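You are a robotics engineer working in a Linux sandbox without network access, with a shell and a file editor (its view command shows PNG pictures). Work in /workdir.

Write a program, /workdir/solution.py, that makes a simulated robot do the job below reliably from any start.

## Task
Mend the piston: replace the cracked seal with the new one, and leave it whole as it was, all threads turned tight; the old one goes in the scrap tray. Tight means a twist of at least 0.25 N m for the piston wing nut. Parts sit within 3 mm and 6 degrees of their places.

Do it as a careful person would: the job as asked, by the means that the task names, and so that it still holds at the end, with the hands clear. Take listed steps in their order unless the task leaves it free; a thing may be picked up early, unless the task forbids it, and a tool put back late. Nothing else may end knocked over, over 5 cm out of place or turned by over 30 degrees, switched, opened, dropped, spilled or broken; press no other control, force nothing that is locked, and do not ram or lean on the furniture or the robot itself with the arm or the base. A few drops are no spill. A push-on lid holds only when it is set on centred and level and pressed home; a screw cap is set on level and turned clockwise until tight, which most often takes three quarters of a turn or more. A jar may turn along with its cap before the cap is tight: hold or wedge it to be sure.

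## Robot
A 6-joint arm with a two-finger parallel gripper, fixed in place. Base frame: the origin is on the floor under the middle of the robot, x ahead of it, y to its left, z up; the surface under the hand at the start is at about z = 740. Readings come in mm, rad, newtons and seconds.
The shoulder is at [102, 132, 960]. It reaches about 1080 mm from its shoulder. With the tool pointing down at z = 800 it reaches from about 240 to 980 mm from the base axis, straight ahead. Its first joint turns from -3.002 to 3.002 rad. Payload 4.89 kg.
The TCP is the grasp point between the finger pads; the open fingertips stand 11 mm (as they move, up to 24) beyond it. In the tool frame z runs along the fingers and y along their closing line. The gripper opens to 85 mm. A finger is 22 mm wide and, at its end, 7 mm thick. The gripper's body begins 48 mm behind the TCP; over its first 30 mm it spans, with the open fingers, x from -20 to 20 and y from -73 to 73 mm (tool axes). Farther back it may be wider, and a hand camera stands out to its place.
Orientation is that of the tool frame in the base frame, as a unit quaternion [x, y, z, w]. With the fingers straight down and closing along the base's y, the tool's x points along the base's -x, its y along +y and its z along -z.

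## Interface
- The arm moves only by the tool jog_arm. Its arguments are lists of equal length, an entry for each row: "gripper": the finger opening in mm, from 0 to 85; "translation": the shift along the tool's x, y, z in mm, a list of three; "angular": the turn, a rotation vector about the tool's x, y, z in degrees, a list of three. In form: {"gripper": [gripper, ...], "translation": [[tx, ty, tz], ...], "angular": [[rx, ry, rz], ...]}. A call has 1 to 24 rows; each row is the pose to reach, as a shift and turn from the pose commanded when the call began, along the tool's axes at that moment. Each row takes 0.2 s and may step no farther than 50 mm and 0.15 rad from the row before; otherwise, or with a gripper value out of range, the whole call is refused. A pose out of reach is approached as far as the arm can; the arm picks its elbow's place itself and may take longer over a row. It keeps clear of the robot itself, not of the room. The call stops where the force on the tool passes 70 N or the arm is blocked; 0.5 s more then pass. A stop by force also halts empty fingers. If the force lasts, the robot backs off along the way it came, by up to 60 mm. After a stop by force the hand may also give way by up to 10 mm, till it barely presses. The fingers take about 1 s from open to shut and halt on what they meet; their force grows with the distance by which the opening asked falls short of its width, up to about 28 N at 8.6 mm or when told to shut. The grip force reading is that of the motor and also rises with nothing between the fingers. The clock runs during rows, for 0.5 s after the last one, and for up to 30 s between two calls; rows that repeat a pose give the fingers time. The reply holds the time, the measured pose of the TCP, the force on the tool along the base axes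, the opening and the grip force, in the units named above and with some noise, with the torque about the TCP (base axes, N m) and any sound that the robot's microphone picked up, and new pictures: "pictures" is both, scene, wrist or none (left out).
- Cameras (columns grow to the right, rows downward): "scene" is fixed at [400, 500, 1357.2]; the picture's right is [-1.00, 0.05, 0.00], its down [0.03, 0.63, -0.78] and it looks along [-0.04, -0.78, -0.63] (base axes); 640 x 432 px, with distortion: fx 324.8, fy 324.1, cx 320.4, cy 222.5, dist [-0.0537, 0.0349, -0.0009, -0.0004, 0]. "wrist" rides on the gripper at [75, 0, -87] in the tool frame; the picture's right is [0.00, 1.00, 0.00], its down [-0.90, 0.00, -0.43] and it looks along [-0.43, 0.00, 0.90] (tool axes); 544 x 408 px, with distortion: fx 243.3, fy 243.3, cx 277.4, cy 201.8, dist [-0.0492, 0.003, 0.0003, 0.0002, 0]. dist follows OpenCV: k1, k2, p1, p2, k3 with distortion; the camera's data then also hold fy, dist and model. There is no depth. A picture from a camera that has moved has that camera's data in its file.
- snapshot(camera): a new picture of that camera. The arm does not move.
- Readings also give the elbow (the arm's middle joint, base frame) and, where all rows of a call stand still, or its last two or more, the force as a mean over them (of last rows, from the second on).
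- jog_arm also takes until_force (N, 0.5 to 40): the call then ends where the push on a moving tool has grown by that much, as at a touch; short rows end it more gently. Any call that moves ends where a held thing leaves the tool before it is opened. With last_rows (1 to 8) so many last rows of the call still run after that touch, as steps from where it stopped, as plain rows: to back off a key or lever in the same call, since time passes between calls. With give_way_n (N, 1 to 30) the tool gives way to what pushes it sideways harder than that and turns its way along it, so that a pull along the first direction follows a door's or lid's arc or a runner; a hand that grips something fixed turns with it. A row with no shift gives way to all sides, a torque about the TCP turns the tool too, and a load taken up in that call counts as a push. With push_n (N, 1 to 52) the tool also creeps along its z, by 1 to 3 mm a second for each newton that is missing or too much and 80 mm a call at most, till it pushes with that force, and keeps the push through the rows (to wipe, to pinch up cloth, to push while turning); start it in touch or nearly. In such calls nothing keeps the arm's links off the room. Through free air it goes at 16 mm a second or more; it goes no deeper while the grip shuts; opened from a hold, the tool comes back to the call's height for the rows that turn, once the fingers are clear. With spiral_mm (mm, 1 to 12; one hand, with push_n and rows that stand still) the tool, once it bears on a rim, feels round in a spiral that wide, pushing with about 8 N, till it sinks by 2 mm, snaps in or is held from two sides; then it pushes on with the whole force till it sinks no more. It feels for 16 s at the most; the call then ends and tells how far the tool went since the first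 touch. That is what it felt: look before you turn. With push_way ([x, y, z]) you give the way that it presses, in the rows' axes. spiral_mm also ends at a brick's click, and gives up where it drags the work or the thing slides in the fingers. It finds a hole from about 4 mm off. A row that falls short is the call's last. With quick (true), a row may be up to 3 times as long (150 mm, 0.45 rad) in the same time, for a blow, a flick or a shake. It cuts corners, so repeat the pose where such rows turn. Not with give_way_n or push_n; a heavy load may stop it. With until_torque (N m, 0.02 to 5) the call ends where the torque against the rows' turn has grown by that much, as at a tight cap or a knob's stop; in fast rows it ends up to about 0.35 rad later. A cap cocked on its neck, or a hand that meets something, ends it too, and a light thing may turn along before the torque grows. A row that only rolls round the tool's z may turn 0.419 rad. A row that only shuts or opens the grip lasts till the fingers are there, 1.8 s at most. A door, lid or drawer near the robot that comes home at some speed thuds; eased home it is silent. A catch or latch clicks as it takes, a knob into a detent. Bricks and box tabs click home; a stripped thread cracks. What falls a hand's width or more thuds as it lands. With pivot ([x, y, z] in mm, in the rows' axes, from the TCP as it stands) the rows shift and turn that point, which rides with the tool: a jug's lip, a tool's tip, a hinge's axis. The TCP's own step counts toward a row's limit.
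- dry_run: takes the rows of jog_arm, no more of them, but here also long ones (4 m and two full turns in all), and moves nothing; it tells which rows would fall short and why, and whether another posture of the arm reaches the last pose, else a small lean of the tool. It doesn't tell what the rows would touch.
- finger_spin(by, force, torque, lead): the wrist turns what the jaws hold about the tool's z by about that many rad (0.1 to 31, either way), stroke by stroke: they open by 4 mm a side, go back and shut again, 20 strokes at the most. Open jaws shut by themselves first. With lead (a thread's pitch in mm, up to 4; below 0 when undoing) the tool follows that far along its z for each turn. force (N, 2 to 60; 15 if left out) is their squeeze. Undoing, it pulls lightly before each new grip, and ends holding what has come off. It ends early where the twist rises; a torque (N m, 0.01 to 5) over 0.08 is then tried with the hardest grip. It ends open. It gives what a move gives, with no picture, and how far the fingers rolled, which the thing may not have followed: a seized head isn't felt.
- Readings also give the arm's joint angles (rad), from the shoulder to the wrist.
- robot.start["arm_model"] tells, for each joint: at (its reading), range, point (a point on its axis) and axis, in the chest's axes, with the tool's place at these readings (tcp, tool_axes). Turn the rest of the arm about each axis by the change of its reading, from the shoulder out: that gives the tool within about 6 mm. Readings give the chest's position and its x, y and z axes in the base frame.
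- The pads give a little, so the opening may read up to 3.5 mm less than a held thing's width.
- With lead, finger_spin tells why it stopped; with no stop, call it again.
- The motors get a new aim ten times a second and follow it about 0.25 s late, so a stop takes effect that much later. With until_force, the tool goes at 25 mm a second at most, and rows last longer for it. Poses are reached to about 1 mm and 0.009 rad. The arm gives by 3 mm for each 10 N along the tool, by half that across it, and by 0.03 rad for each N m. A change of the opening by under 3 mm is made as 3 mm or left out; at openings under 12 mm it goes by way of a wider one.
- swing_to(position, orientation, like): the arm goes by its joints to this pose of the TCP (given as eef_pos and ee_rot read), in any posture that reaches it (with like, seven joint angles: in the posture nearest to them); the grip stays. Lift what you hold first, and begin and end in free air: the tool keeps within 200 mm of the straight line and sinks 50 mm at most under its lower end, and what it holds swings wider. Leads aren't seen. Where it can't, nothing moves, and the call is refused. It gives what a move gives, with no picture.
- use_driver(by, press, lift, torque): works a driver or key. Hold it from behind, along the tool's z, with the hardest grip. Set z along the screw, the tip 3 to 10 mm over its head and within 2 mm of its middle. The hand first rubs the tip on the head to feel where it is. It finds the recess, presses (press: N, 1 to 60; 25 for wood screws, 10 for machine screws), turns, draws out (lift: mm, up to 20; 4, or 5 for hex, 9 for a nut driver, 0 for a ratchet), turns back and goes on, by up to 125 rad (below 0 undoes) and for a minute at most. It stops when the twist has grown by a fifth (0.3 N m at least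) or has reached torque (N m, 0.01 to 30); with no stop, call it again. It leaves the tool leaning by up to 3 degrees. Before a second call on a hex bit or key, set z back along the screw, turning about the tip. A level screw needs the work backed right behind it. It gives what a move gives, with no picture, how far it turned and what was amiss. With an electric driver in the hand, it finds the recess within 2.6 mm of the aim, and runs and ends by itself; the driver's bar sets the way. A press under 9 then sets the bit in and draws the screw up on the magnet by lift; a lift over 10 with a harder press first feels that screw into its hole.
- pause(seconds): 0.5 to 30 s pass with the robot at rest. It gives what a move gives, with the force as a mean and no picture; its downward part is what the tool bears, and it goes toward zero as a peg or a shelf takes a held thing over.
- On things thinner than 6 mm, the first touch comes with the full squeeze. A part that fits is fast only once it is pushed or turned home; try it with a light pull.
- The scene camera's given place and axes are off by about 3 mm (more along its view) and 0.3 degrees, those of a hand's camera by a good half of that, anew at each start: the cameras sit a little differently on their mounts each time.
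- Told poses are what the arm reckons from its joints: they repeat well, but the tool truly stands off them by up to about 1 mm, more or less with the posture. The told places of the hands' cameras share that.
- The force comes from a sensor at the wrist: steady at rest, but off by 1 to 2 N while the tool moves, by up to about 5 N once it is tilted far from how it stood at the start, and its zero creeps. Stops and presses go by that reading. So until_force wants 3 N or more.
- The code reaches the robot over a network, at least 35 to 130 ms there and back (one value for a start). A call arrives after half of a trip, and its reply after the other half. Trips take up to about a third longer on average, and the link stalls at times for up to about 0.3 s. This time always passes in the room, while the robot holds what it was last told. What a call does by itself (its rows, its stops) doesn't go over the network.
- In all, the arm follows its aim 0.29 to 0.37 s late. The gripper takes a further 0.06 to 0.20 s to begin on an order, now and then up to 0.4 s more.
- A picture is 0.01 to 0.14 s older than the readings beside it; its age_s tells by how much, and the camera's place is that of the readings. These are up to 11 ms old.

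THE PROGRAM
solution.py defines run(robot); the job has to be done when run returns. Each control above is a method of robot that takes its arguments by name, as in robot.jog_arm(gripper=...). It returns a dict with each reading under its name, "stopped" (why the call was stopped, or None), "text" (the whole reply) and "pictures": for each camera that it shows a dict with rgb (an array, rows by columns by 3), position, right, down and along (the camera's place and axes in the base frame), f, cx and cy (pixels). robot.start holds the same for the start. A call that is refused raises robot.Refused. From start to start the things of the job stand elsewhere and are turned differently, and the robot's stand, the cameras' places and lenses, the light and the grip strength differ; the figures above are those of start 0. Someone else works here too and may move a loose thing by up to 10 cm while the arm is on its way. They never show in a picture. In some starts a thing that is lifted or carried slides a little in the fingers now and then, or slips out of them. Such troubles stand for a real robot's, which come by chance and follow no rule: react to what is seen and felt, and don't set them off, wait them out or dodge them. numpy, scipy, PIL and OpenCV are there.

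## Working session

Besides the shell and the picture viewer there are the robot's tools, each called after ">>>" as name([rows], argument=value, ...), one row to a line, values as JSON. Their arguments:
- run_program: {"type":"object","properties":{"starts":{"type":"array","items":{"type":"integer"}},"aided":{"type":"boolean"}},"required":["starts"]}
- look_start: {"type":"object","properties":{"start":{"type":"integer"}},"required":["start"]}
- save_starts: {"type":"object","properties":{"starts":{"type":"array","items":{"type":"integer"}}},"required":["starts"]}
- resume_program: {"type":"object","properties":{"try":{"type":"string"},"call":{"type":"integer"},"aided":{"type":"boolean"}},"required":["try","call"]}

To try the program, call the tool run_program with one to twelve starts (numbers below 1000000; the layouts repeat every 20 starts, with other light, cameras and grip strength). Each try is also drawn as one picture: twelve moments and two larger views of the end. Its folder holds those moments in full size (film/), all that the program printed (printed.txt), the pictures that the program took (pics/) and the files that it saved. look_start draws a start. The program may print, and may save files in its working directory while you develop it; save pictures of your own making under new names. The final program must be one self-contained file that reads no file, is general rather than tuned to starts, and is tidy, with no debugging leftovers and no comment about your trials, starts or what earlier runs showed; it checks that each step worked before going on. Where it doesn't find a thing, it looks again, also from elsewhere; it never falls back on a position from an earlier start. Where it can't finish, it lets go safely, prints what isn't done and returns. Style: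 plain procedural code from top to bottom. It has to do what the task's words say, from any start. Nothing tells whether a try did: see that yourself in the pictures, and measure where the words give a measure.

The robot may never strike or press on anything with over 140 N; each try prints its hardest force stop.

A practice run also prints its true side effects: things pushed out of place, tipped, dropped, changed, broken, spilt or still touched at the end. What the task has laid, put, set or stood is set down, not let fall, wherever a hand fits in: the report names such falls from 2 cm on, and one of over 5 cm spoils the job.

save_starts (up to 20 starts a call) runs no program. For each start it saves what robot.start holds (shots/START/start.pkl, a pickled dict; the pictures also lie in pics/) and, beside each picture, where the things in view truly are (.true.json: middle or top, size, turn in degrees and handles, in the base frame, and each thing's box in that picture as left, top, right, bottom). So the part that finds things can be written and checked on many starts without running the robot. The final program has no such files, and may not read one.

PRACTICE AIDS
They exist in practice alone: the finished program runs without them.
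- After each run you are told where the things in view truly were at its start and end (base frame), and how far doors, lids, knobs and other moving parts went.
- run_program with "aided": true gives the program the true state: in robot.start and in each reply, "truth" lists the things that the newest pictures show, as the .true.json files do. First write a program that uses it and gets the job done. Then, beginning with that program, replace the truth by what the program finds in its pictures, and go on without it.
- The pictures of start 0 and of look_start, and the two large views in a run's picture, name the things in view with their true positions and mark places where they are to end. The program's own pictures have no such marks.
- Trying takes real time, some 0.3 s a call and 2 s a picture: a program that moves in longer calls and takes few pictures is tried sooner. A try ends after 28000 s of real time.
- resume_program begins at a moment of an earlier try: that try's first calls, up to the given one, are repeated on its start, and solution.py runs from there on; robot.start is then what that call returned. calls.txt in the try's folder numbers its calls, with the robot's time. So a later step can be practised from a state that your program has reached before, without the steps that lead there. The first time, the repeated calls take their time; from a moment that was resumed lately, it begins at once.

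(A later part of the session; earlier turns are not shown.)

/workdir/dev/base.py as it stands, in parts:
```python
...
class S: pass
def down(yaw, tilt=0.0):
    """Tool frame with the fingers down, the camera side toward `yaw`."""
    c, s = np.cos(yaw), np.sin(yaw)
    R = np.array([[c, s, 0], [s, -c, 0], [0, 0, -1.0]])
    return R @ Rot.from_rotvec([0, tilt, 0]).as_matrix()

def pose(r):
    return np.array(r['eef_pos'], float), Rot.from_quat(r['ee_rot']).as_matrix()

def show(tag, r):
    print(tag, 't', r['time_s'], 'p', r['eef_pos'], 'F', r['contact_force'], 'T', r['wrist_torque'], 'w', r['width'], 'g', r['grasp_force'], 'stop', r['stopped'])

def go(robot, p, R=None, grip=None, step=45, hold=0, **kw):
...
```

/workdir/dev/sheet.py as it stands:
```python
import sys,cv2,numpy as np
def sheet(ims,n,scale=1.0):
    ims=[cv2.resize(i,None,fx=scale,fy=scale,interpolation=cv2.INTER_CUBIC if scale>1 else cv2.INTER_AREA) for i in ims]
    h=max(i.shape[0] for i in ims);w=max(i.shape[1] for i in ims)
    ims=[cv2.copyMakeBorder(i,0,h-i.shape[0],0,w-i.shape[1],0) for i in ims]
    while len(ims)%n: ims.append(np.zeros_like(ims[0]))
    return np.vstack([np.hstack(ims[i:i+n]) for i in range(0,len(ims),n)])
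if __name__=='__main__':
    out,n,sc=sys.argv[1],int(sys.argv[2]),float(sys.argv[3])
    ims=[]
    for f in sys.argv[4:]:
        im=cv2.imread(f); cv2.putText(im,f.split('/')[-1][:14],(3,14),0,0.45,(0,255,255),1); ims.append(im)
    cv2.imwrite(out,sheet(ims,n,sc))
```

View /workdir/v.png

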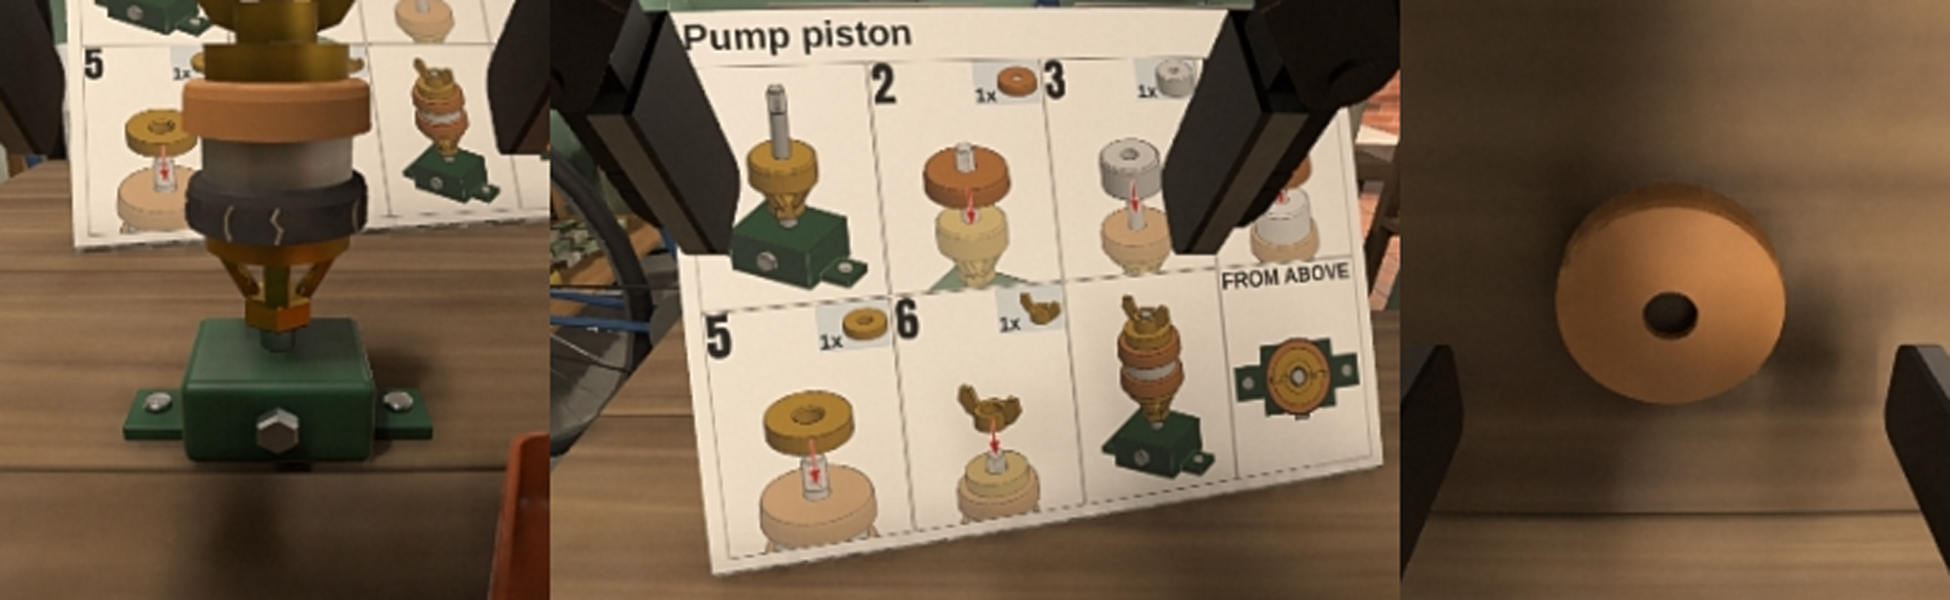

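```bash
cd /workdir; cat >> dev/base.py <<'E'

def tr(r, names=None):
    for t in r.get('truth', []):
        if 'centre' in t and (names is None or t['name'] in names):
            print('    ', t['name'], t['centre'], t['yaw'], t['tilt'], t['foot_top_z'])
E
cat dev/base.py > solution.py; cat >> solution.py <<'E'

def run(robot):
    S.r = robot.start; S.grip = 85
    P = np.array([600, -150, 0.])
    Q = np.array([520, -70, 0.])
    go(robot, Q + [0, 0, 900], down(np.pi))
    for w in (85, 70, 56, 42, 24, 5):
        go(robot, Q + [0, 0, 772], down(np.pi), grip=w, hold=3)
        r = go(robot, Q + [0, 0, 745], down(np.pi), step=2, until_force=3); show('touch %d' % w, r)
        r = robot.pause(seconds=0.5); show('   ', r); S.r = r
        go(robot, Q + [0, 0, 772], down(np.pi))
    go(robot, Q + [0, 0, 950], down(np.pi), grip=60)
    go(robot, P + [0, 0, 950], down(np.pi), grip=60)
    r = go(robot, P + [0, 0, 893], down(np.pi), hold=2, pictures='wrist'); show('at', r)
    r = go(robot, P + [0, 0, 893], down(np.pi), grip=40, hold=2, pictures='wrist'); show('grip', r); tr(r)
    for k in range(3):
        r = robot.finger_spin(by=-6.28, force=30, lead=-1.75); print(r['text']); S.r = r
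        r = robot.snapshot(camera='wrist'); tr(r, ['piston wing nut']); print(r.keys())
E
```

```text
(no output)
```

>>> run_program(starts=[0], aided=true)

```text
start 0: the program ran to its end; ended at 166 s after 35 calls; force stops 0; side effects: none; picture: runs/003_start0/film.png
truly, at the start (base frame, mm): seal middle [492.0, 14.0, 747.0], turned 137.0 degrees; piston spacer middle [600.0, -150.0, 841.0], turned -90.0 degrees; seal middle [600.0, -150.0, 850.0], turned -90.0 degrees; brass follower middle [600.0, -150.0, 862.0], turned -90.0 degrees; piston wing nut middle [600.0, -150.0, 878.0], turned -90.0 degrees; cracked seal middle [600.0, -150.0, 822.0], turned -90.0 degrees; scrap top [493.0, -247.0, 744.0], turned -113.0 degrees; scrap tray middle [493.0, -247.0, 753.0], turned -113.0 degrees
truly, at the end (base frame, mm): seal middle [463.0, 76.0, 747.0], turned 133.0 degrees; piston spacer middle [600.0, -150.0, 841.0], turned -90.0 degrees; seal middle [600.0, -150.0, 850.0], turned -90.0 degrees; brass follower middle [600.0, -150.0, 862.0], turned -90.0 degrees; piston wing nut middle [600.0, -150.0, 884.0], turned -91.0 degrees; cracked seal middle [600.0, -150.0, 822.0], turned -90.0 degrees; scrap top [493.0, -247.0, 744.0], turned -113.0 degrees; scrap tray middle [493.0, -247.0, 753.0], turned -113.0 degrees; pump piston leaflet middle [912.0, -208.0, 873.0], turned -78.0 degrees
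7.3 p [520.5, -70.6, 763.9] F [-0.2, -0.4, -0.2] T [0.07, -0.03, -0.01] w 4.8 g 0.0 stop None
at t 42.7 p [599.4, -149.7, 893.4] F [0.0, -0.4, -0.3] T [0.09, 0.02, 0.0] w 60.9 g 0.0 stop None
grip t 44.8 p [599.6, -150.0, 893.8] F [-4.5, 0.9, 2.9] T [0.17, 0.03, 0.01] w 47.7 g 16.7 stop None
     seal [463.0, 76.0, 747.0] 133.0 0 [740.0, 754.0]
     piston spacer [600.0, -150.0, 841.0] -90.0 0 [829.0, 853.0]
     seal [600.0, -150.0, 850.0] -90.0 0 [843.0, 857.0]
     brass follower [600.0, -150.0, 862.0] -90.0 0 [857.0, 867.0]
     piston wing nut [600.0, -150.0, 878.0] -90.0 0 [867.0, 890.0]
     cracked seal [600.0, -150.0, 822.0] -90.0 0 [815.0, 829.0]
     scrap tray [493.0, -247.0, 753.0] -113.0 0 [740.0, 766.0]
     pump piston leaflet [912.0, -208.0, 873.0] -78.0 0 [740.0, 1005.0]
time_s: 85.1
eef_pos: [599.9, -150.0, 896.2]
ee_rot: [0.004, 1.0, -0.003, 0.003]
contact_force: [0.1, -0.6, -0.3]
mean force: [0.17, -0.64, -0.28]
wrist_torque: [0.11, 0.03, -0.02]
width: 70.3
grasp_force: 0.1
joint angles: [-0.511, 0.297, 0.0, 1.899, 2.203, 1.574, -0.501]
elbow: [172.0, -55.2, 1366.0]
chest position: [0.1, -0.0, 960.0]
chest axes: [[1.0, 0.0, 0.0], [0.0, 1.0, 0.0], [0.0, 0.0, 1.0]]
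fingers rolled: -6.283
strokes: 4
     piston wing nut [600.0, -150.0, 880.0] -91.0 0 [869.0, 892.0]
dict_keys(['stopped', 'text', 'taken', 'truth', 'pictures'])
time_s: 124.9
eef_pos: [599.8, -149.9, 899.2]
ee_rot: [0.004, 1.0, -0.003, 0.006]
contact_force: [-0.3, -1.2, 0.0]
mean force: [-0.12, -1.01, -0.06]
wrist_torque: [0.21, -0.04, -0.01]
width: 70.3
grasp_force: 0.0
joint angles: [-0.513, 0.29, 0.0, 1.901, 2.203, 1.569, -0.506]
elbow: [169.2, -54.0, 1367.0]
chest position: [0.1, -0.0, 960.0]
chest axes: [[1.0, 0.0, 0.0], [0.0, 1.0, 0.0], [0.0, 0.0, 1.0]]
fingers rolled: -6.283
strokes: 4
     piston wing nut [600.0, -150.0, 882.0] -91.0 0 [870.0, 893.0]
dict_keys(['stopped', 'text', 'taken', 'truth', 'pictures'])
time_s: 165.5
eef_pos: [599.5, -150.1, 901.0]
ee_rot: [0.007, 1.0, 0.003, 0.007]
contact_force: [-0.1, -0.5, -0.2]
mean force: [-0.06, -0.59, -0.39]
wrist_torque: [0.08, -0.01, -0.02]
width: 70.3
grasp_force: 0.1
joint angles: [-0.518, 0.286, 0.0, 1.899, 2.194, 1.559, -0.506]
elbow: [168.2, -53.0, 1368.2]
chest position: [0.1, -0.0, 960.0]
chest axes: [[1.0, 0.0, 0.0], [0.0, 1.0, 0.0], [0.0, 0.0, 1.0]]
fingers rolled: -6.283
strokes: 4
     piston wing nut [600.0, -150.0, 884.0] -91.0 0 [872.0, 895.0]
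dict_keys(['stopped', 'text', 'taken', 'truth', 'pictures'])
```

```bash
cd /workdir; head -14 runs/003_start0/printed.txt; ls runs/003_start0/pics; python3 dev/sheet.py v.png 3 1.2 $(ls runs/003_start0/pics/*_wrist.png | tail -5)
```

```text
touch 85 t 7.0 p [520.3, -70.0, 750.5] F [0.0, -0.8, 0.7] T [0.14, -0.03, 0.01] w 85.3 g 0.2 stop stopped in row 14: the force on the tool changed by as much as was asked; the commanded pose now lies on the row's line, as far along as the tool got
    t 8.1 p [520.2, -70.0, 750.6] F [-0.4, -0.7, 0.5] T [0.13, -0.05, 0.01] w 85.3 g 0.2 stop None
touch 70 t 13.3 p [520.7, -69.7, 755.7] F [-0.1, -0.4, -0.3] T [0.09, -0.03, -0.01] w 70.3 g 0.1 stop stopped in row 11: the force on the tool changed by as much as was asked; the commanded pose now lies on the row's line, as far along as the tool got
    t 14.5 p [520.6, -69.6, 755.7] F [-0.2, -0.2, -0.4] T [0.07, -0.04, -0.01] w 70.3 g 0.1 stop None
touch 56 t 19.4 p [520.1, -69.8, 759.3] F [0.0, -0.4, 0.4] T [0.08, 0.02, 0.0] w 56.5 g 0.1 stop stopped in row 9: the force on the tool changed by as much as was asked; the commanded pose now lies on the row's line, as far along as the tool got
    t 20.4 p [520.1, -69.8, 759.3] F [-0.2, -0.4, -0.1] T [0.08, -0.01, 0.01] w 56.5 g 0.0 stop None
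touch 42 t 25.1 p [520.2, -70.6, 761.9] F [0.1, -0.3, 0.5] T [0.06, 0.0, -0.01] w 42.4 g 0.0 stop stopped in row 8: the force on the tool changed by as much as was asked; the commanded pose now lies on the row's line, as far along as the tool got
    t 26.2 p [520.3, -70.6, 761.9] F [-0.1, -0.5, 0.1] T [0.1, 0.01, -0.01] w 42.4 g 0.0 stop None
touch 24 t 30.7 p [520.6, -70.4, 763.5] F [0.4, -0.1, 0.6] T [0.04, 0.06, 0.01] w 24.4 g 0.1 stop stopped in row 7: the force on the tool changed by as much as was asked; the commanded pose now lies on the row's line, as far along as the tool got
    t 31.8 p [520.6, -70.4, 763.5] F [0.4, -0.1, 0.2] T [0.02, 0.06, 0.0] w 24.4 g 0.0 stop None
touch 5 t 36.2 p [520.5, -70.6, 763.9] F [-0.5, -0.5, 0.4] T [0.08, -0.04, 0.0] w 4.8 g 0.0 stop stopped in row 6: the force on the tool changed by as much as was asked; the commanded pose now lies on the row's line, as far along as the tool got
    t 37.3 p [520.5, -70.6, 763.9] F [-0.2, -0.4, -0.2] T [0.07, -0.03, -0.01] w 4.8 g 0.0 stop None
at t 42.7 p [599.4, -149.7, 893.4] F [0.0, -0.4, -0.3] T [0.09, 0.02, 0.0] w 60.9 g 0.0 stop None
grip t 44.8 p [599.6, -150.0, 893.8] F [-4.5, 0.9, 2.9] T [0.17, 0.03, 0.01] w 47.7 g 16.7 stop None
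000_scene.json
000_scene.png
000_wrist.json
000_wrist.png
034_wrist.json
034_wrist.png
036_wrist.json
036_wrist.png
039_wrist.json
039_wrist.png
042_wrist.json
042_wrist.png
045_wrist.json
045_wrist.png
```

View /workdir/v.png

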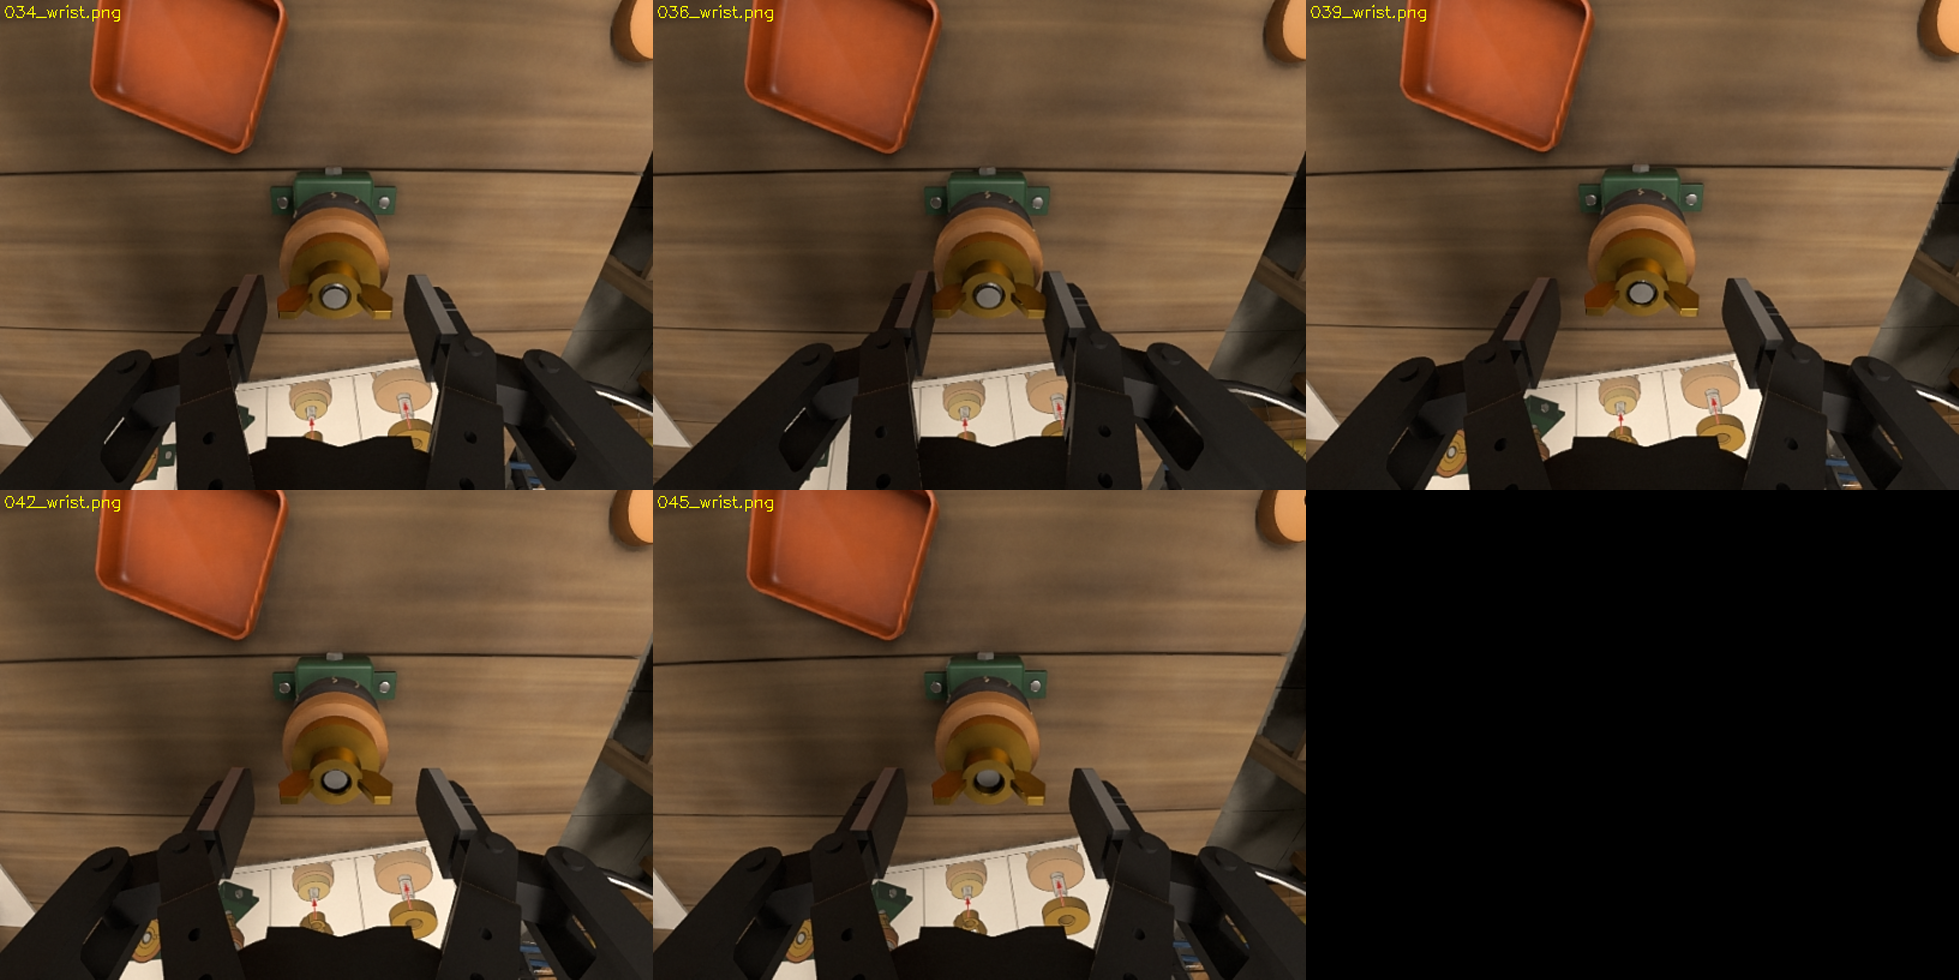

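```bash
cd /workdir; cat dev/base.py > solution.py; cat >> solution.py <<'E'

def run(robot):
    S.r = robot.start; S.grip = 70
    print(robot.start.keys())
    for k in range(6):
        r = robot.finger_spin(by=-6.28, force=30, lead=-1.75); show('spin', r); print(r['text'].split('chest axes')[1].split('\n')[1:]); S.r = r
        q = robot.snapshot(camera='wrist'); tr(q, ['piston wing nut'])
        if r['width'] < 55: break
E
```

```text
(no output)
```

>>> resume_program(try="runs/003_start0", call=34, aided=true)

```text
start 0: the program ran to its end; ended at 325 s after 8 calls; force stops 0; side effects: pp nut is still touched; picture: runs/004_start0/film.png
truly, at the start (base frame, mm): seal middle [492.0, 14.0, 747.0], turned 137.0 degrees; piston spacer middle [600.0, -150.0, 841.0], turned -90.0 degrees; seal middle [600.0, -150.0, 850.0], turned -90.0 degrees; brass follower middle [600.0, -150.0, 862.0], turned -90.0 degrees; piston wing nut middle [600.0, -150.0, 878.0], turned -90.0 degrees; cracked seal middle [600.0, -150.0, 822.0], turned -90.0 degrees; scrap top [493.0, -247.0, 744.0], turned -113.0 degrees; scrap tray middle [493.0, -247.0, 753.0], turned -113.0 degrees
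truly, at the end (base frame, mm): seal middle [463.0, 76.0, 747.0], turned 133.0 degrees; piston spacer middle [600.0, -150.0, 841.0], turned -90.0 degrees; seal middle [600.0, -150.0, 850.0], turned -90.0 degrees; brass follower middle [600.0, -150.0, 862.0], turned -90.0 degrees; piston wing nut middle [600.0, -150.0, 889.0], turned 7.0 degrees; cracked seal middle [600.0, -150.0, 822.0], turned -90.0 degrees; scrap top [493.0, -247.0, 744.0], turned -113.0 degrees; scrap tray middle [493.0, -247.0, 753.0], turned -113.0 degrees; pump piston leaflet middle [912.0, -208.0, 873.0], turned -78.0 degrees
dict_keys(['stopped', 'text', 'time_s', 'eef_pos', 'ee_rot', 'contact_force', 'mean force', 'wrist_torque', 'width', 'grasp_force', 'joint angles', 'elbow', 'chest position', 'chest axes', 'fingers rolled', 'strokes', 'truth', 'pictures', 'arm_model'])
spin t 205.5 p [599.8, -150.5, 902.3] F [-0.1, -0.3, -0.3] T [0.06, -0.01, -0.01] w 70.3 g 0.0 stop None
['fingers rolled: -6.283', 'strokes: 4']
     piston wing nut [600.0, -150.0, 885.0] -92.0 0 [874.0, 897.0]
spin t 247.8 p [599.7, -150.4, 904.2] F [0.1, -0.4, -0.5] T [0.09, 0.02, -0.01] w 70.3 g 0.0 stop None
['fingers rolled: -6.283', 'strokes: 4']
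     piston wing nut [600.0, -150.0, 887.0] -93.0 0 [876.0, 899.0]
spin t 289.2 p [599.8, -150.6, 906.1] F [0.0, -0.6, -0.3] T [0.1, 0.01, -0.01] w 70.3 g 0.0 stop None
['fingers rolled: -6.283', 'strokes: 4']
     piston wing nut [600.0, -150.0, 889.0] -94.0 0 [877.0, 900.0]
spin t 324.7 p [600.1, -151.0, 905.1] F [-0.2, -0.7, -0.4] T [0.05, 0.02, 0.03] w 23.5 g 27.5 stop the grip shut on nothing
['fingers rolled: -2.461', 'strokes: 3', 'stopped: the grip shut on nothing']
     piston wing nut [600.0, -150.0, 889.0] 7.0 0 [877.0, 900.0]
```

```bash
cd /workdir; cat >> dev/base.py <<'E'

def rel(robot, d=(0, 0, 0), roll=0.0, n=1, hold=0, grip=None, **kw):
    if grip is not None: S.grip = grip
    f = [min(1, (i + 1) / n) for i in range(n + hold)]
    kw.setdefault('pictures', 'none')
    S.r = robot.jog_arm(gripper=[S.grip] * len(f), translation=[[x * k for x in d] for k in f], angular=[[0, 0, np.degrees(roll) * k] for k in f], **kw)
    return S.r

def settle(robot, p, R):
    for k in range(4):
        p0, R0 = pose(S.r)
        e = np.linalg.norm(p0 - p); a = Rot.from_matrix(R0.T @ R).magnitude()
        print('   settle', (p0 - p).round(2), round(a, 4))
        if e < 0.3: break
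        go(robot, p, R, hold=1)

def extra(r):
    return r['text'].split('chest axes')[1].split('\n')[1:]
E
cat dev/base.py > solution.py; cat >> solution.py <<'E'

def run(robot):
    S.r = robot.start; S.grip = 60
    P = np.array([600, -150, 0.])
    R = down(np.pi)
    go(robot, P + [0, 0, 950], R)
    settle(robot, P + [0, 0, 950], R)
    z = 893.
    for k in range(16):
        go(robot, P + [0, 0, z], R, hold=1)
        settle(robot, P + [0, 0, z], R)
        r = rel(robot, grip=30, hold=1); show('grip', r)
        if k == 0:
            for j in range(8):
                r = rel(robot, roll=-0.04, hold=2); show(' t', r)
            r = rel(robot, (0, 0, -0.875), roll=-(np.pi - 0.32), n=22, hold=2); show('turned', r)
        else:
            r = rel(robot, roll=-np.pi, n=9, hold=2); show('turned', r)
        r = rel(robot, (0, 0, -3), n=2, hold=3, pictures='wrist' if k > 9 else 'none'); show('pull', r); tr(r, ['piston wing nut'])
        if r['mean force'][2] > -2: 
            break
        rel(robot, (0, 0, 2), n=1, hold=1)
        rel(robot, grip=60, hold=1)
        rel(robot, roll=np.pi, n=9)
        z += 0.875
    r = rel(robot, (0, 0, -20), n=4, hold=3, pictures='wrist'); show('lift', r); tr(r, ['piston wing nut'])
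E
```

```text
(no output)
```

>>> run_program(starts=[0], aided=true)

```text
start 0: the program ran to its end; ended at 51 s after 33 calls; force stops 0; side effects: none; picture: runs/005_start0/film.png
truly, at the start (base frame, mm): seal middle [492.0, 14.0, 747.0], turned 137.0 degrees; piston spacer middle [600.0, -150.0, 841.0], turned -90.0 degrees; seal middle [600.0, -150.0, 850.0], turned -90.0 degrees; brass follower middle [600.0, -150.0, 862.0], turned -90.0 degrees; piston wing nut middle [600.0, -150.0, 878.0], turned -90.0 degrees; cracked seal middle [600.0, -150.0, 822.0], turned -90.0 degrees; scrap top [493.0, -247.0, 744.0], turned -113.0 degrees; scrap tray middle [493.0, -247.0, 753.0], turned -113.0 degrees
truly, at the end (base frame, mm): seal middle [492.0, 14.0, 747.0], turned 137.0 degrees; piston spacer middle [600.0, -150.0, 841.0], turned -90.0 degrees; seal middle [600.0, -150.0, 850.0], turned -90.0 degrees; brass follower middle [600.0, -150.0, 862.0], turned -90.0 degrees; piston wing nut middle [600.0, -150.0, 879.0], turned 103.0 degrees; cracked seal middle [600.0, -150.0, 822.0], turned -90.0 degrees; scrap top [493.0, -247.0, 744.0], turned -113.0 degrees; scrap tray middle [493.0, -247.0, 753.0], turned -113.0 degrees; pump piston leaflet middle [912.0, -208.0, 873.0], turned -78.0 degrees
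   settle [ 0.2 -0.8  0.3] 0.0045
   settle [0.3 0.6 0.4] 0.002
   settle [-0.2  0.5 -0.6] 0.008
   settle [-0.2 -0.6 -0.4] 0.0082
   settle [ 0.3  0.2 -0.2] 0.002
   settle [0.3 0.2 0. ] 0.002
   settle [0.3 0.2 0. ] 0.002
   settle [-0.9 -0.9 -0.1] 0.008
grip t 13.8 p [600.1, -149.8, 893.2] F [-0.7, 0.2, 1.2] T [-0.28, -0.02, 0.11] w 47.7 g 27.8 stop None
 t t 15.2 p [600.1, -149.8, 893.2] F [0.1, -1.0, 0.1] T [0.43, -0.05, -0.08] w 47.7 g 27.7 stop None
 t t 16.6 p [600.1, -149.8, 893.1] F [0.9, -1.4, 0.1] T [0.35, -0.01, -0.07] w 47.7 g 27.6 stop None
 t t 17.9 p [600.1, -149.8, 893.2] F [-1.2, 0.9, 1.4] T [0.18, -0.02, -0.01] w 47.7 g 27.6 stop None
 t t 19.3 p [600.1, -149.8, 893.2] F [-0.5, 0.0, 0.0] T [0.17, -0.02, -0.04] w 47.7 g 28.1 stop None
 t t 20.6 p [600.1, -149.8, 893.2] F [0.7, -0.8, -0.2] T [0.1, 0.11, -0.05] w 47.7 g 28.0 stop None
 t t 22.0 p [600.1, -149.8, 893.2] F [0.0, -0.5, 0.3] T [0.11, 0.01, -0.06] w 47.7 g 28.3 stop None
 t t 23.3 p [600.1, -149.7, 893.2] F [-0.1, -0.3, -0.4] T [0.1, -0.01, -0.04] w 47.7 g 27.4 stop None
 t t 24.7 p [600.1, -149.7, 893.2] F [-0.2, -0.3, -0.1] T [0.08, -0.05, -0.04] w 47.7 g 28.0 stop None
turned t 29.0 p [599.4, -150.1, 893.8] F [-4.1, -5.9, -0.5] T [0.14, 0.0, -0.05] w 47.7 g 27.7 stop None
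pull t 30.8 p [599.4, -150.1, 893.8] F [-2.4, -6.6, -7.7] T [0.05, 0.0, -0.02] w 47.7 g 27.7 stop None
     piston wing nut [600.0, -150.0, 879.0] 56.0 0 [868.0, 891.0]
   settle [-0.4   0.1   0.02] 0.0028
   settle [1.   0.1  0.02] 0.0028
   settle [-0.6   0.1   0.12] 0.0113
   settle [-0.6   0.    0.12] 0.0028
grip t 44.7 p [600.4, -149.8, 894.1] F [-0.5, 0.3, -0.8] T [0.16, 0.06, 0.01] w 30.4 g 0.7 stop None
turned t 47.1 p [600.4, -150.1, 893.8] F [-2.2, -0.9, -0.3] T [0.09, 0.03, -0.04] w 30.9 g 0.9 stop None
pull t 48.9 p [600.9, -149.7, 896.4] F [0.3, -0.5, -1.4] T [0.09, 0.07, 0.0] w 30.4 g 0.1 stop None
     piston wing nut [600.0, -150.0, 879.0] 103.0 0 [868.0, 891.0]
lift t 51.0 p [600.8, -149.7, 916.5] F [-0.3, -1.0, -1.0] T [0.17, -0.03, -0.01] w 30.4 g 0.0 stop None
     piston wing nut [600.0, -150.0, 879.0] 103.0 0 [868.0, 891.0]
```

```bash
cd /workdir; cat runs/005_start0/printed.txt
```

```text
   settle [ 0.2 -0.8  0.3] 0.0045
   settle [0.3 0.6 0.4] 0.002
   settle [-0.2  0.5 -0.6] 0.008
   settle [-0.2 -0.6 -0.4] 0.0082
   settle [ 0.3  0.2 -0.2] 0.002
   settle [0.3 0.2 0. ] 0.002
   settle [0.3 0.2 0. ] 0.002
   settle [-0.9 -0.9 -0.1] 0.008
grip t 13.8 p [600.1, -149.8, 893.2] F [-0.7, 0.2, 1.2] T [-0.28, -0.02, 0.11] w 47.7 g 27.8 stop None
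 t t 15.2 p [600.1, -149.8, 893.2] F [0.1, -1.0, 0.1] T [0.43, -0.05, -0.08] w 47.7 g 27.7 stop None
 t t 16.6 p [600.1, -149.8, 893.1] F [0.9, -1.4, 0.1] T [0.35, -0.01, -0.07] w 47.7 g 27.6 stop None
 t t 17.9 p [600.1, -149.8, 893.2] F [-1.2, 0.9, 1.4] T [0.18, -0.02, -0.01] w 47.7 g 27.6 stop None
 t t 19.3 p [600.1, -149.8, 893.2] F [-0.5, 0.0, 0.0] T [0.17, -0.02, -0.04] w 47.7 g 28.1 stop None
 t t 20.6 p [600.1, -149.8, 893.2] F [0.7, -0.8, -0.2] T [0.1, 0.11, -0.05] w 47.7 g 28.0 stop None
 t t 22.0 p [600.1, -149.8, 893.2] F [0.0, -0.5, 0.3] T [0.11, 0.01, -0.06] w 47.7 g 28.3 stop None
 t t 23.3 p [600.1, -149.7, 893.2] F [-0.1, -0.3, -0.4] T [0.1, -0.01, -0.04] w 47.7 g 27.4 stop None
 t t 24.7 p [600.1, -149.7, 893.2] F [-0.2, -0.3, -0.1] T [0.08, -0.05, -0.04] w 47.7 g 28.0 stop None
turned t 29.0 p [599.4, -150.1, 893.8] F [-4.1, -5.9, -0.5] T [0.14, 0.0, -0.05] w 47.7 g 27.7 stop None
pull t 30.8 p [599.4, -150.1, 893.8] F [-2.4, -6.6, -7.7] T [0.05, 0.0, -0.02] w 47.7 g 27.7 stop None
     piston wing nut [600.0, -150.0, 879.0] 56.0 0 [868.0, 891.0]
   settle [-0.4   0.1   0.02] 0.0028
   settle [1.   0.1  0.02] 0.0028
   settle [-0.6   0.1   0.12] 0.0113
   settle [-0.6   0.    0.12] 0.0028
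grip t 44.7 p [600.4, -149.8, 894.1] F [-0.5, 0.3, -0.8] T [0.16, 0.06, 0.01] w 30.4 g 0.7 stop None
turned t 47.1 p [600.4, -150.1, 893.8] F [-2.2, -0.9, -0.3] T [0.09, 0.03, -0.04] w 30.9 g 0.9 stop None
pull t 48.9 p [600.9, -149.7, 896.4] F [0.3, -0.5, -1.4] T [0.09, 0.07, 0.0] w 30.4 g 0.1 stop None
     piston wing nut [600.0, -150.0, 879.0] 103.0 0 [868.0, 891.0]
lift t 51.0 p [600.8, -149.7, 916.5] F [-0.3, -1.0, -1.0] T [0.17, -0.03, -0.01] w 30.4 g 0.0 stop None
     piston wing nut [600.0, -150.0, 879.0] 103.0 0 [868.0, 891.0]
```

```bash
cd /workdir; cat >> dev/base.py <<'E'

def tip(w):
    return float(np.interp(w, [0, 24, 42, 56, 70, 85], [24, 23.6, 21.9, 19.4, 15.8, 10.7]))
E
cat dev/base.py > solution.py; cat >> solution.py <<'E'

def run(robot):
    S.r = robot.start; S.grip = 60
    P = np.array([600, -150, 0.])
    R = down(np.pi * 1.5)
    go(robot, P + [0, 0, 950], R)
    z = 892.5
    for k in range(16):
        r = go(robot, P + [0, 0, z], R, hold=1); print(r['joint angles'])
        r = rel(robot, grip=0, hold=1, pictures='wrist' if k == 0 else 'none'); show('grip', r)
        if k == 0:
            for j in range(8):
                r = rel(robot, roll=-0.04, hold=2); show(' t', r)
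            r = rel(robot, roll=-(np.pi - 0.32), n=9, hold=2); show('turned', r)
        else:
            r = rel(robot, roll=-np.pi, n=9, hold=2); show('turned', r)
        r = rel(robot, (0, 0, -3), n=2, hold=3, pictures='wrist' if k > 10 or k < 2 else 'none'); show('pull', r); tr(r, ['piston wing nut'])
        if r['mean force'][2] > -2.5: 
            break
        rel(robot, (0, 0, 2.1), n=1, hold=1)
        rel(robot, grip=60, hold=1)
        rel(robot, roll=np.pi, n=9)
        z += 0.875
    r = rel(robot, (0, 0, -20), n=4, hold=3, pictures='wrist'); show('lift', r); tr(r, ['piston wing nut'])
    R = down(np.pi)
    def park(xy, zt, w):
        go(robot, [*P[:2], 930], R)
        r = go(robot, [*xy, 930], R)
        r = go(robot, [*xy, zt + 12], R, pictures='wrist')
        r = go(robot, [*xy, zt - 5], R, step=3, until_force=3); show('down', r)
        r = rel(robot, grip=w, hold=2, pictures='wrist'); show('open', r); tr(r)
        r = go(robot, [*xy, zt + 40], R, pictures='wrist')
        r = go(robot, [*xy, 930], R)
    park((690, -30), 740 + 25, 45)
    for name, w, zb, xy in [('follower', 42, 857, (600, -30)), ('seal', 56, 843, (600, 60)), ('spacer', 46, 829, (690, 60)), ('cracked', 56, 815, (493, -247))]:
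        go(robot, P + [0, 0, 930], R, grip=w + 14, pictures='wrist')
        go(robot, P + [75, 0, 930], R, pictures='wrist')
        go(robot, P + [0, 0, 930], R)
        z = zb + 2 + tip(w)
        r = go(robot, P + [0, 0, z], R, step=10, until_force=6, pictures='wrist'); show('at ' + name, r)
        r = rel(robot, grip=w - 12, hold=2, pictures='wrist'); show('grip', r)
        for j in range(4):
            r = rel(robot, (0, 0, -3), n=1, hold=2); show(' up', r)
        r = go(robot, P + [0, 0, 915], R, step=10, pictures='wrist'); show('off', r); tr(r)
        park(xy, 742 + tip(w) + (4 if name == 'cracked' else 0), w + 14)
    go(robot, P + [0, 0, 930], R, grip=70, pictures='wrist')
    go(robot, P + [75, 0, 930], R, pictures='wrist')
    go(robot, P + [-60, 0, 900], down(np.pi, -0.7), pictures='wrist')
    go(robot, P + [0, 0, 1000], R)
    r = go(robot, P + [50, 100, 1000], R, pictures='both'); tr(r)
E
```

```text
(no output)
```

>>> run_program(starts=[0], aided=true)

```text
start 0: the program ran to its end; ended at 352 s after 181 calls; force stops 4, the hardest at 85 N; side effects: none; picture: runs/006_start0/film.png
truly, at the start (base frame, mm): seal middle [492.0, 14.0, 747.0], turned 137.0 degrees; piston spacer middle [600.0, -150.0, 841.0], turned -90.0 degrees; seal middle [600.0, -150.0, 850.0], turned -90.0 degrees; brass follower middle [600.0, -150.0, 862.0], turned -90.0 degrees; piston wing nut middle [600.0, -150.0, 878.0], turned -90.0 degrees; cracked seal middle [600.0, -150.0, 822.0], turned -90.0 degrees; scrap top [493.0, -247.0, 744.0], turned -113.0 degrees; scrap tray middle [493.0, -247.0, 753.0], turned -113.0 degrees
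truly, at the end (base frame, mm): seal middle [492.0, 14.0, 747.0], turned 137.0 degrees; piston spacer middle [600.0, -150.0, 841.0], turned -89.0 degrees; seal middle [601.0, -150.0, 854.0], turned -105.0 degrees; brass follower middle [600.0, -150.0, 866.0], turned -65.0 degrees; piston wing nut middle [600.0, -150.0, 883.0], turned 96.0 degrees; cracked seal middle [600.0, -150.0, 822.0], turned -89.0 degrees; scrap top [493.0, -247.0, 744.0], turned -113.0 degrees; pump piston leaflet middle [912.0, -208.0, 873.0], turned -78.0 degrees; scrap tray middle [493.0, -247.0, 753.0], turned -113.0 degrees
 [1.0, 0.8, -9.8] T [-0.04, -0.05, -0.02] w 55.6 g 27.9 stop None
off t 333.5 p [599.6, -150.0, 886.1] F [-1.4, 0.8, 2.7] T [0.09, 0.01, -0.03] w 47.7 g 7.5 stop stopped in row 6: the force on the tool passed its limit at 70 N (the readings are from after the stop); the commanded pose is now the measured one
     seal [492.0, 14.0, 747.0] 137.0 0 [740.0, 754.0]
     piston spacer [600.0, -150.0, 841.0] -89.0 0 [829.0, 853.0]
     seal [601.0, -150.0, 854.0] -105.0 0 [847.0, 861.0]
     brass follower [600.0, -150.0, 866.0] -65.0 0 [861.0, 871.0]
     piston wing nut [600.0, -150.0, 883.0] 96.0 0 [871.0, 894.0]
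     cracked seal [600.0, -150.0, 822.0] -89.0 0 [815.0, 829.0]
     scrap tray [493.0, -247.0, 753.0] -113.0 0 [740.0, 766.0]
     pump piston leaflet [912.0, -208.0, 873.0] -78.0 0 [740.0, 1005.0]
down t 339.5 p [493.4, -246.5, 765.4] F [0.7, -0.7, 0.3] T [0.1, 0.07, -0.01] w 44.3 g 0.1 stop stopped in row 6: the force on the tool changed by as much as was asked; the commanded pose now lies on the row's line, as far along as the tool got
open t 341.5 p [493.4, -246.4, 765.4] F [0.6, -0.6, -0.2] T [0.12, 0.09, -0.01] w 70.3 g 0.0 stop None
     seal [492.0, 14.0, 747.0] 137.0 0 [740.0, 754.0]
     piston spacer [600.0, -150.0, 841.0] -89.0 0 [829.0, 853.0]
     seal [601.0, -150.0, 854.0] -105.0 0 [847.0, 861.0]
     brass follower [600.0, -150.0, 866.0] -65.0 0 [861.0, 871.0]
     piston wing nut [600.0, -150.0, 883.0] 96.0 0 [871.0, 894.0]
     cracked seal [600.0, -150.0, 822.0] -89.0 0 [815.0, 829.0]
     scrap tray [493.0, -247.0, 753.0] -113.0 0 [740.0, 766.0]
     post knob [470.0, -595.0, 753.0] -90.0 0 [740.0, 766.0]
     lettered back board [625.0, -592.0, 794.0] 0.0 0 [750.0, 839.0]
     board holder [625.0, -630.0, 754.0] 0.0 0 [740.0, 768.0]
     post knob [470.0, -655.0, 753.0] -90.0 0 [740.0, 766.0]
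     pump piston leaflet [912.0, -208.0, 873.0] -78.0 0 [740.0, 1005.0]
     sloping side board [625.0, -668.0, 785.0] 0.0 0 [750.0, 820.0]
     seal [492.0, 14.0, 747.0] 137.0 0 [740.0, 754.0]
     piston spacer [600.0, -150.0, 841.0] -89.0 0 [829.0, 853.0]
     seal [601.0, -150.0, 854.0] -105.0 0 [847.0, 861.0]
     brass follower [600.0, -150.0, 866.0] -65.0 0 [861.0, 871.0]
     piston wing nut [600.0, -150.0, 883.0] 96.0 0 [871.0, 894.0]
     cracked seal [600.0, -150.0, 822.0] -89.0 0 [815.0, 829.0]
     pump piston leaflet [912.0, -208.0, 873.0] -78.0 0 [740.0, 1005.0]
     scrap tray [493.0, -247.0, 753.0] -113.0 0 [740.0, 766.0]
```

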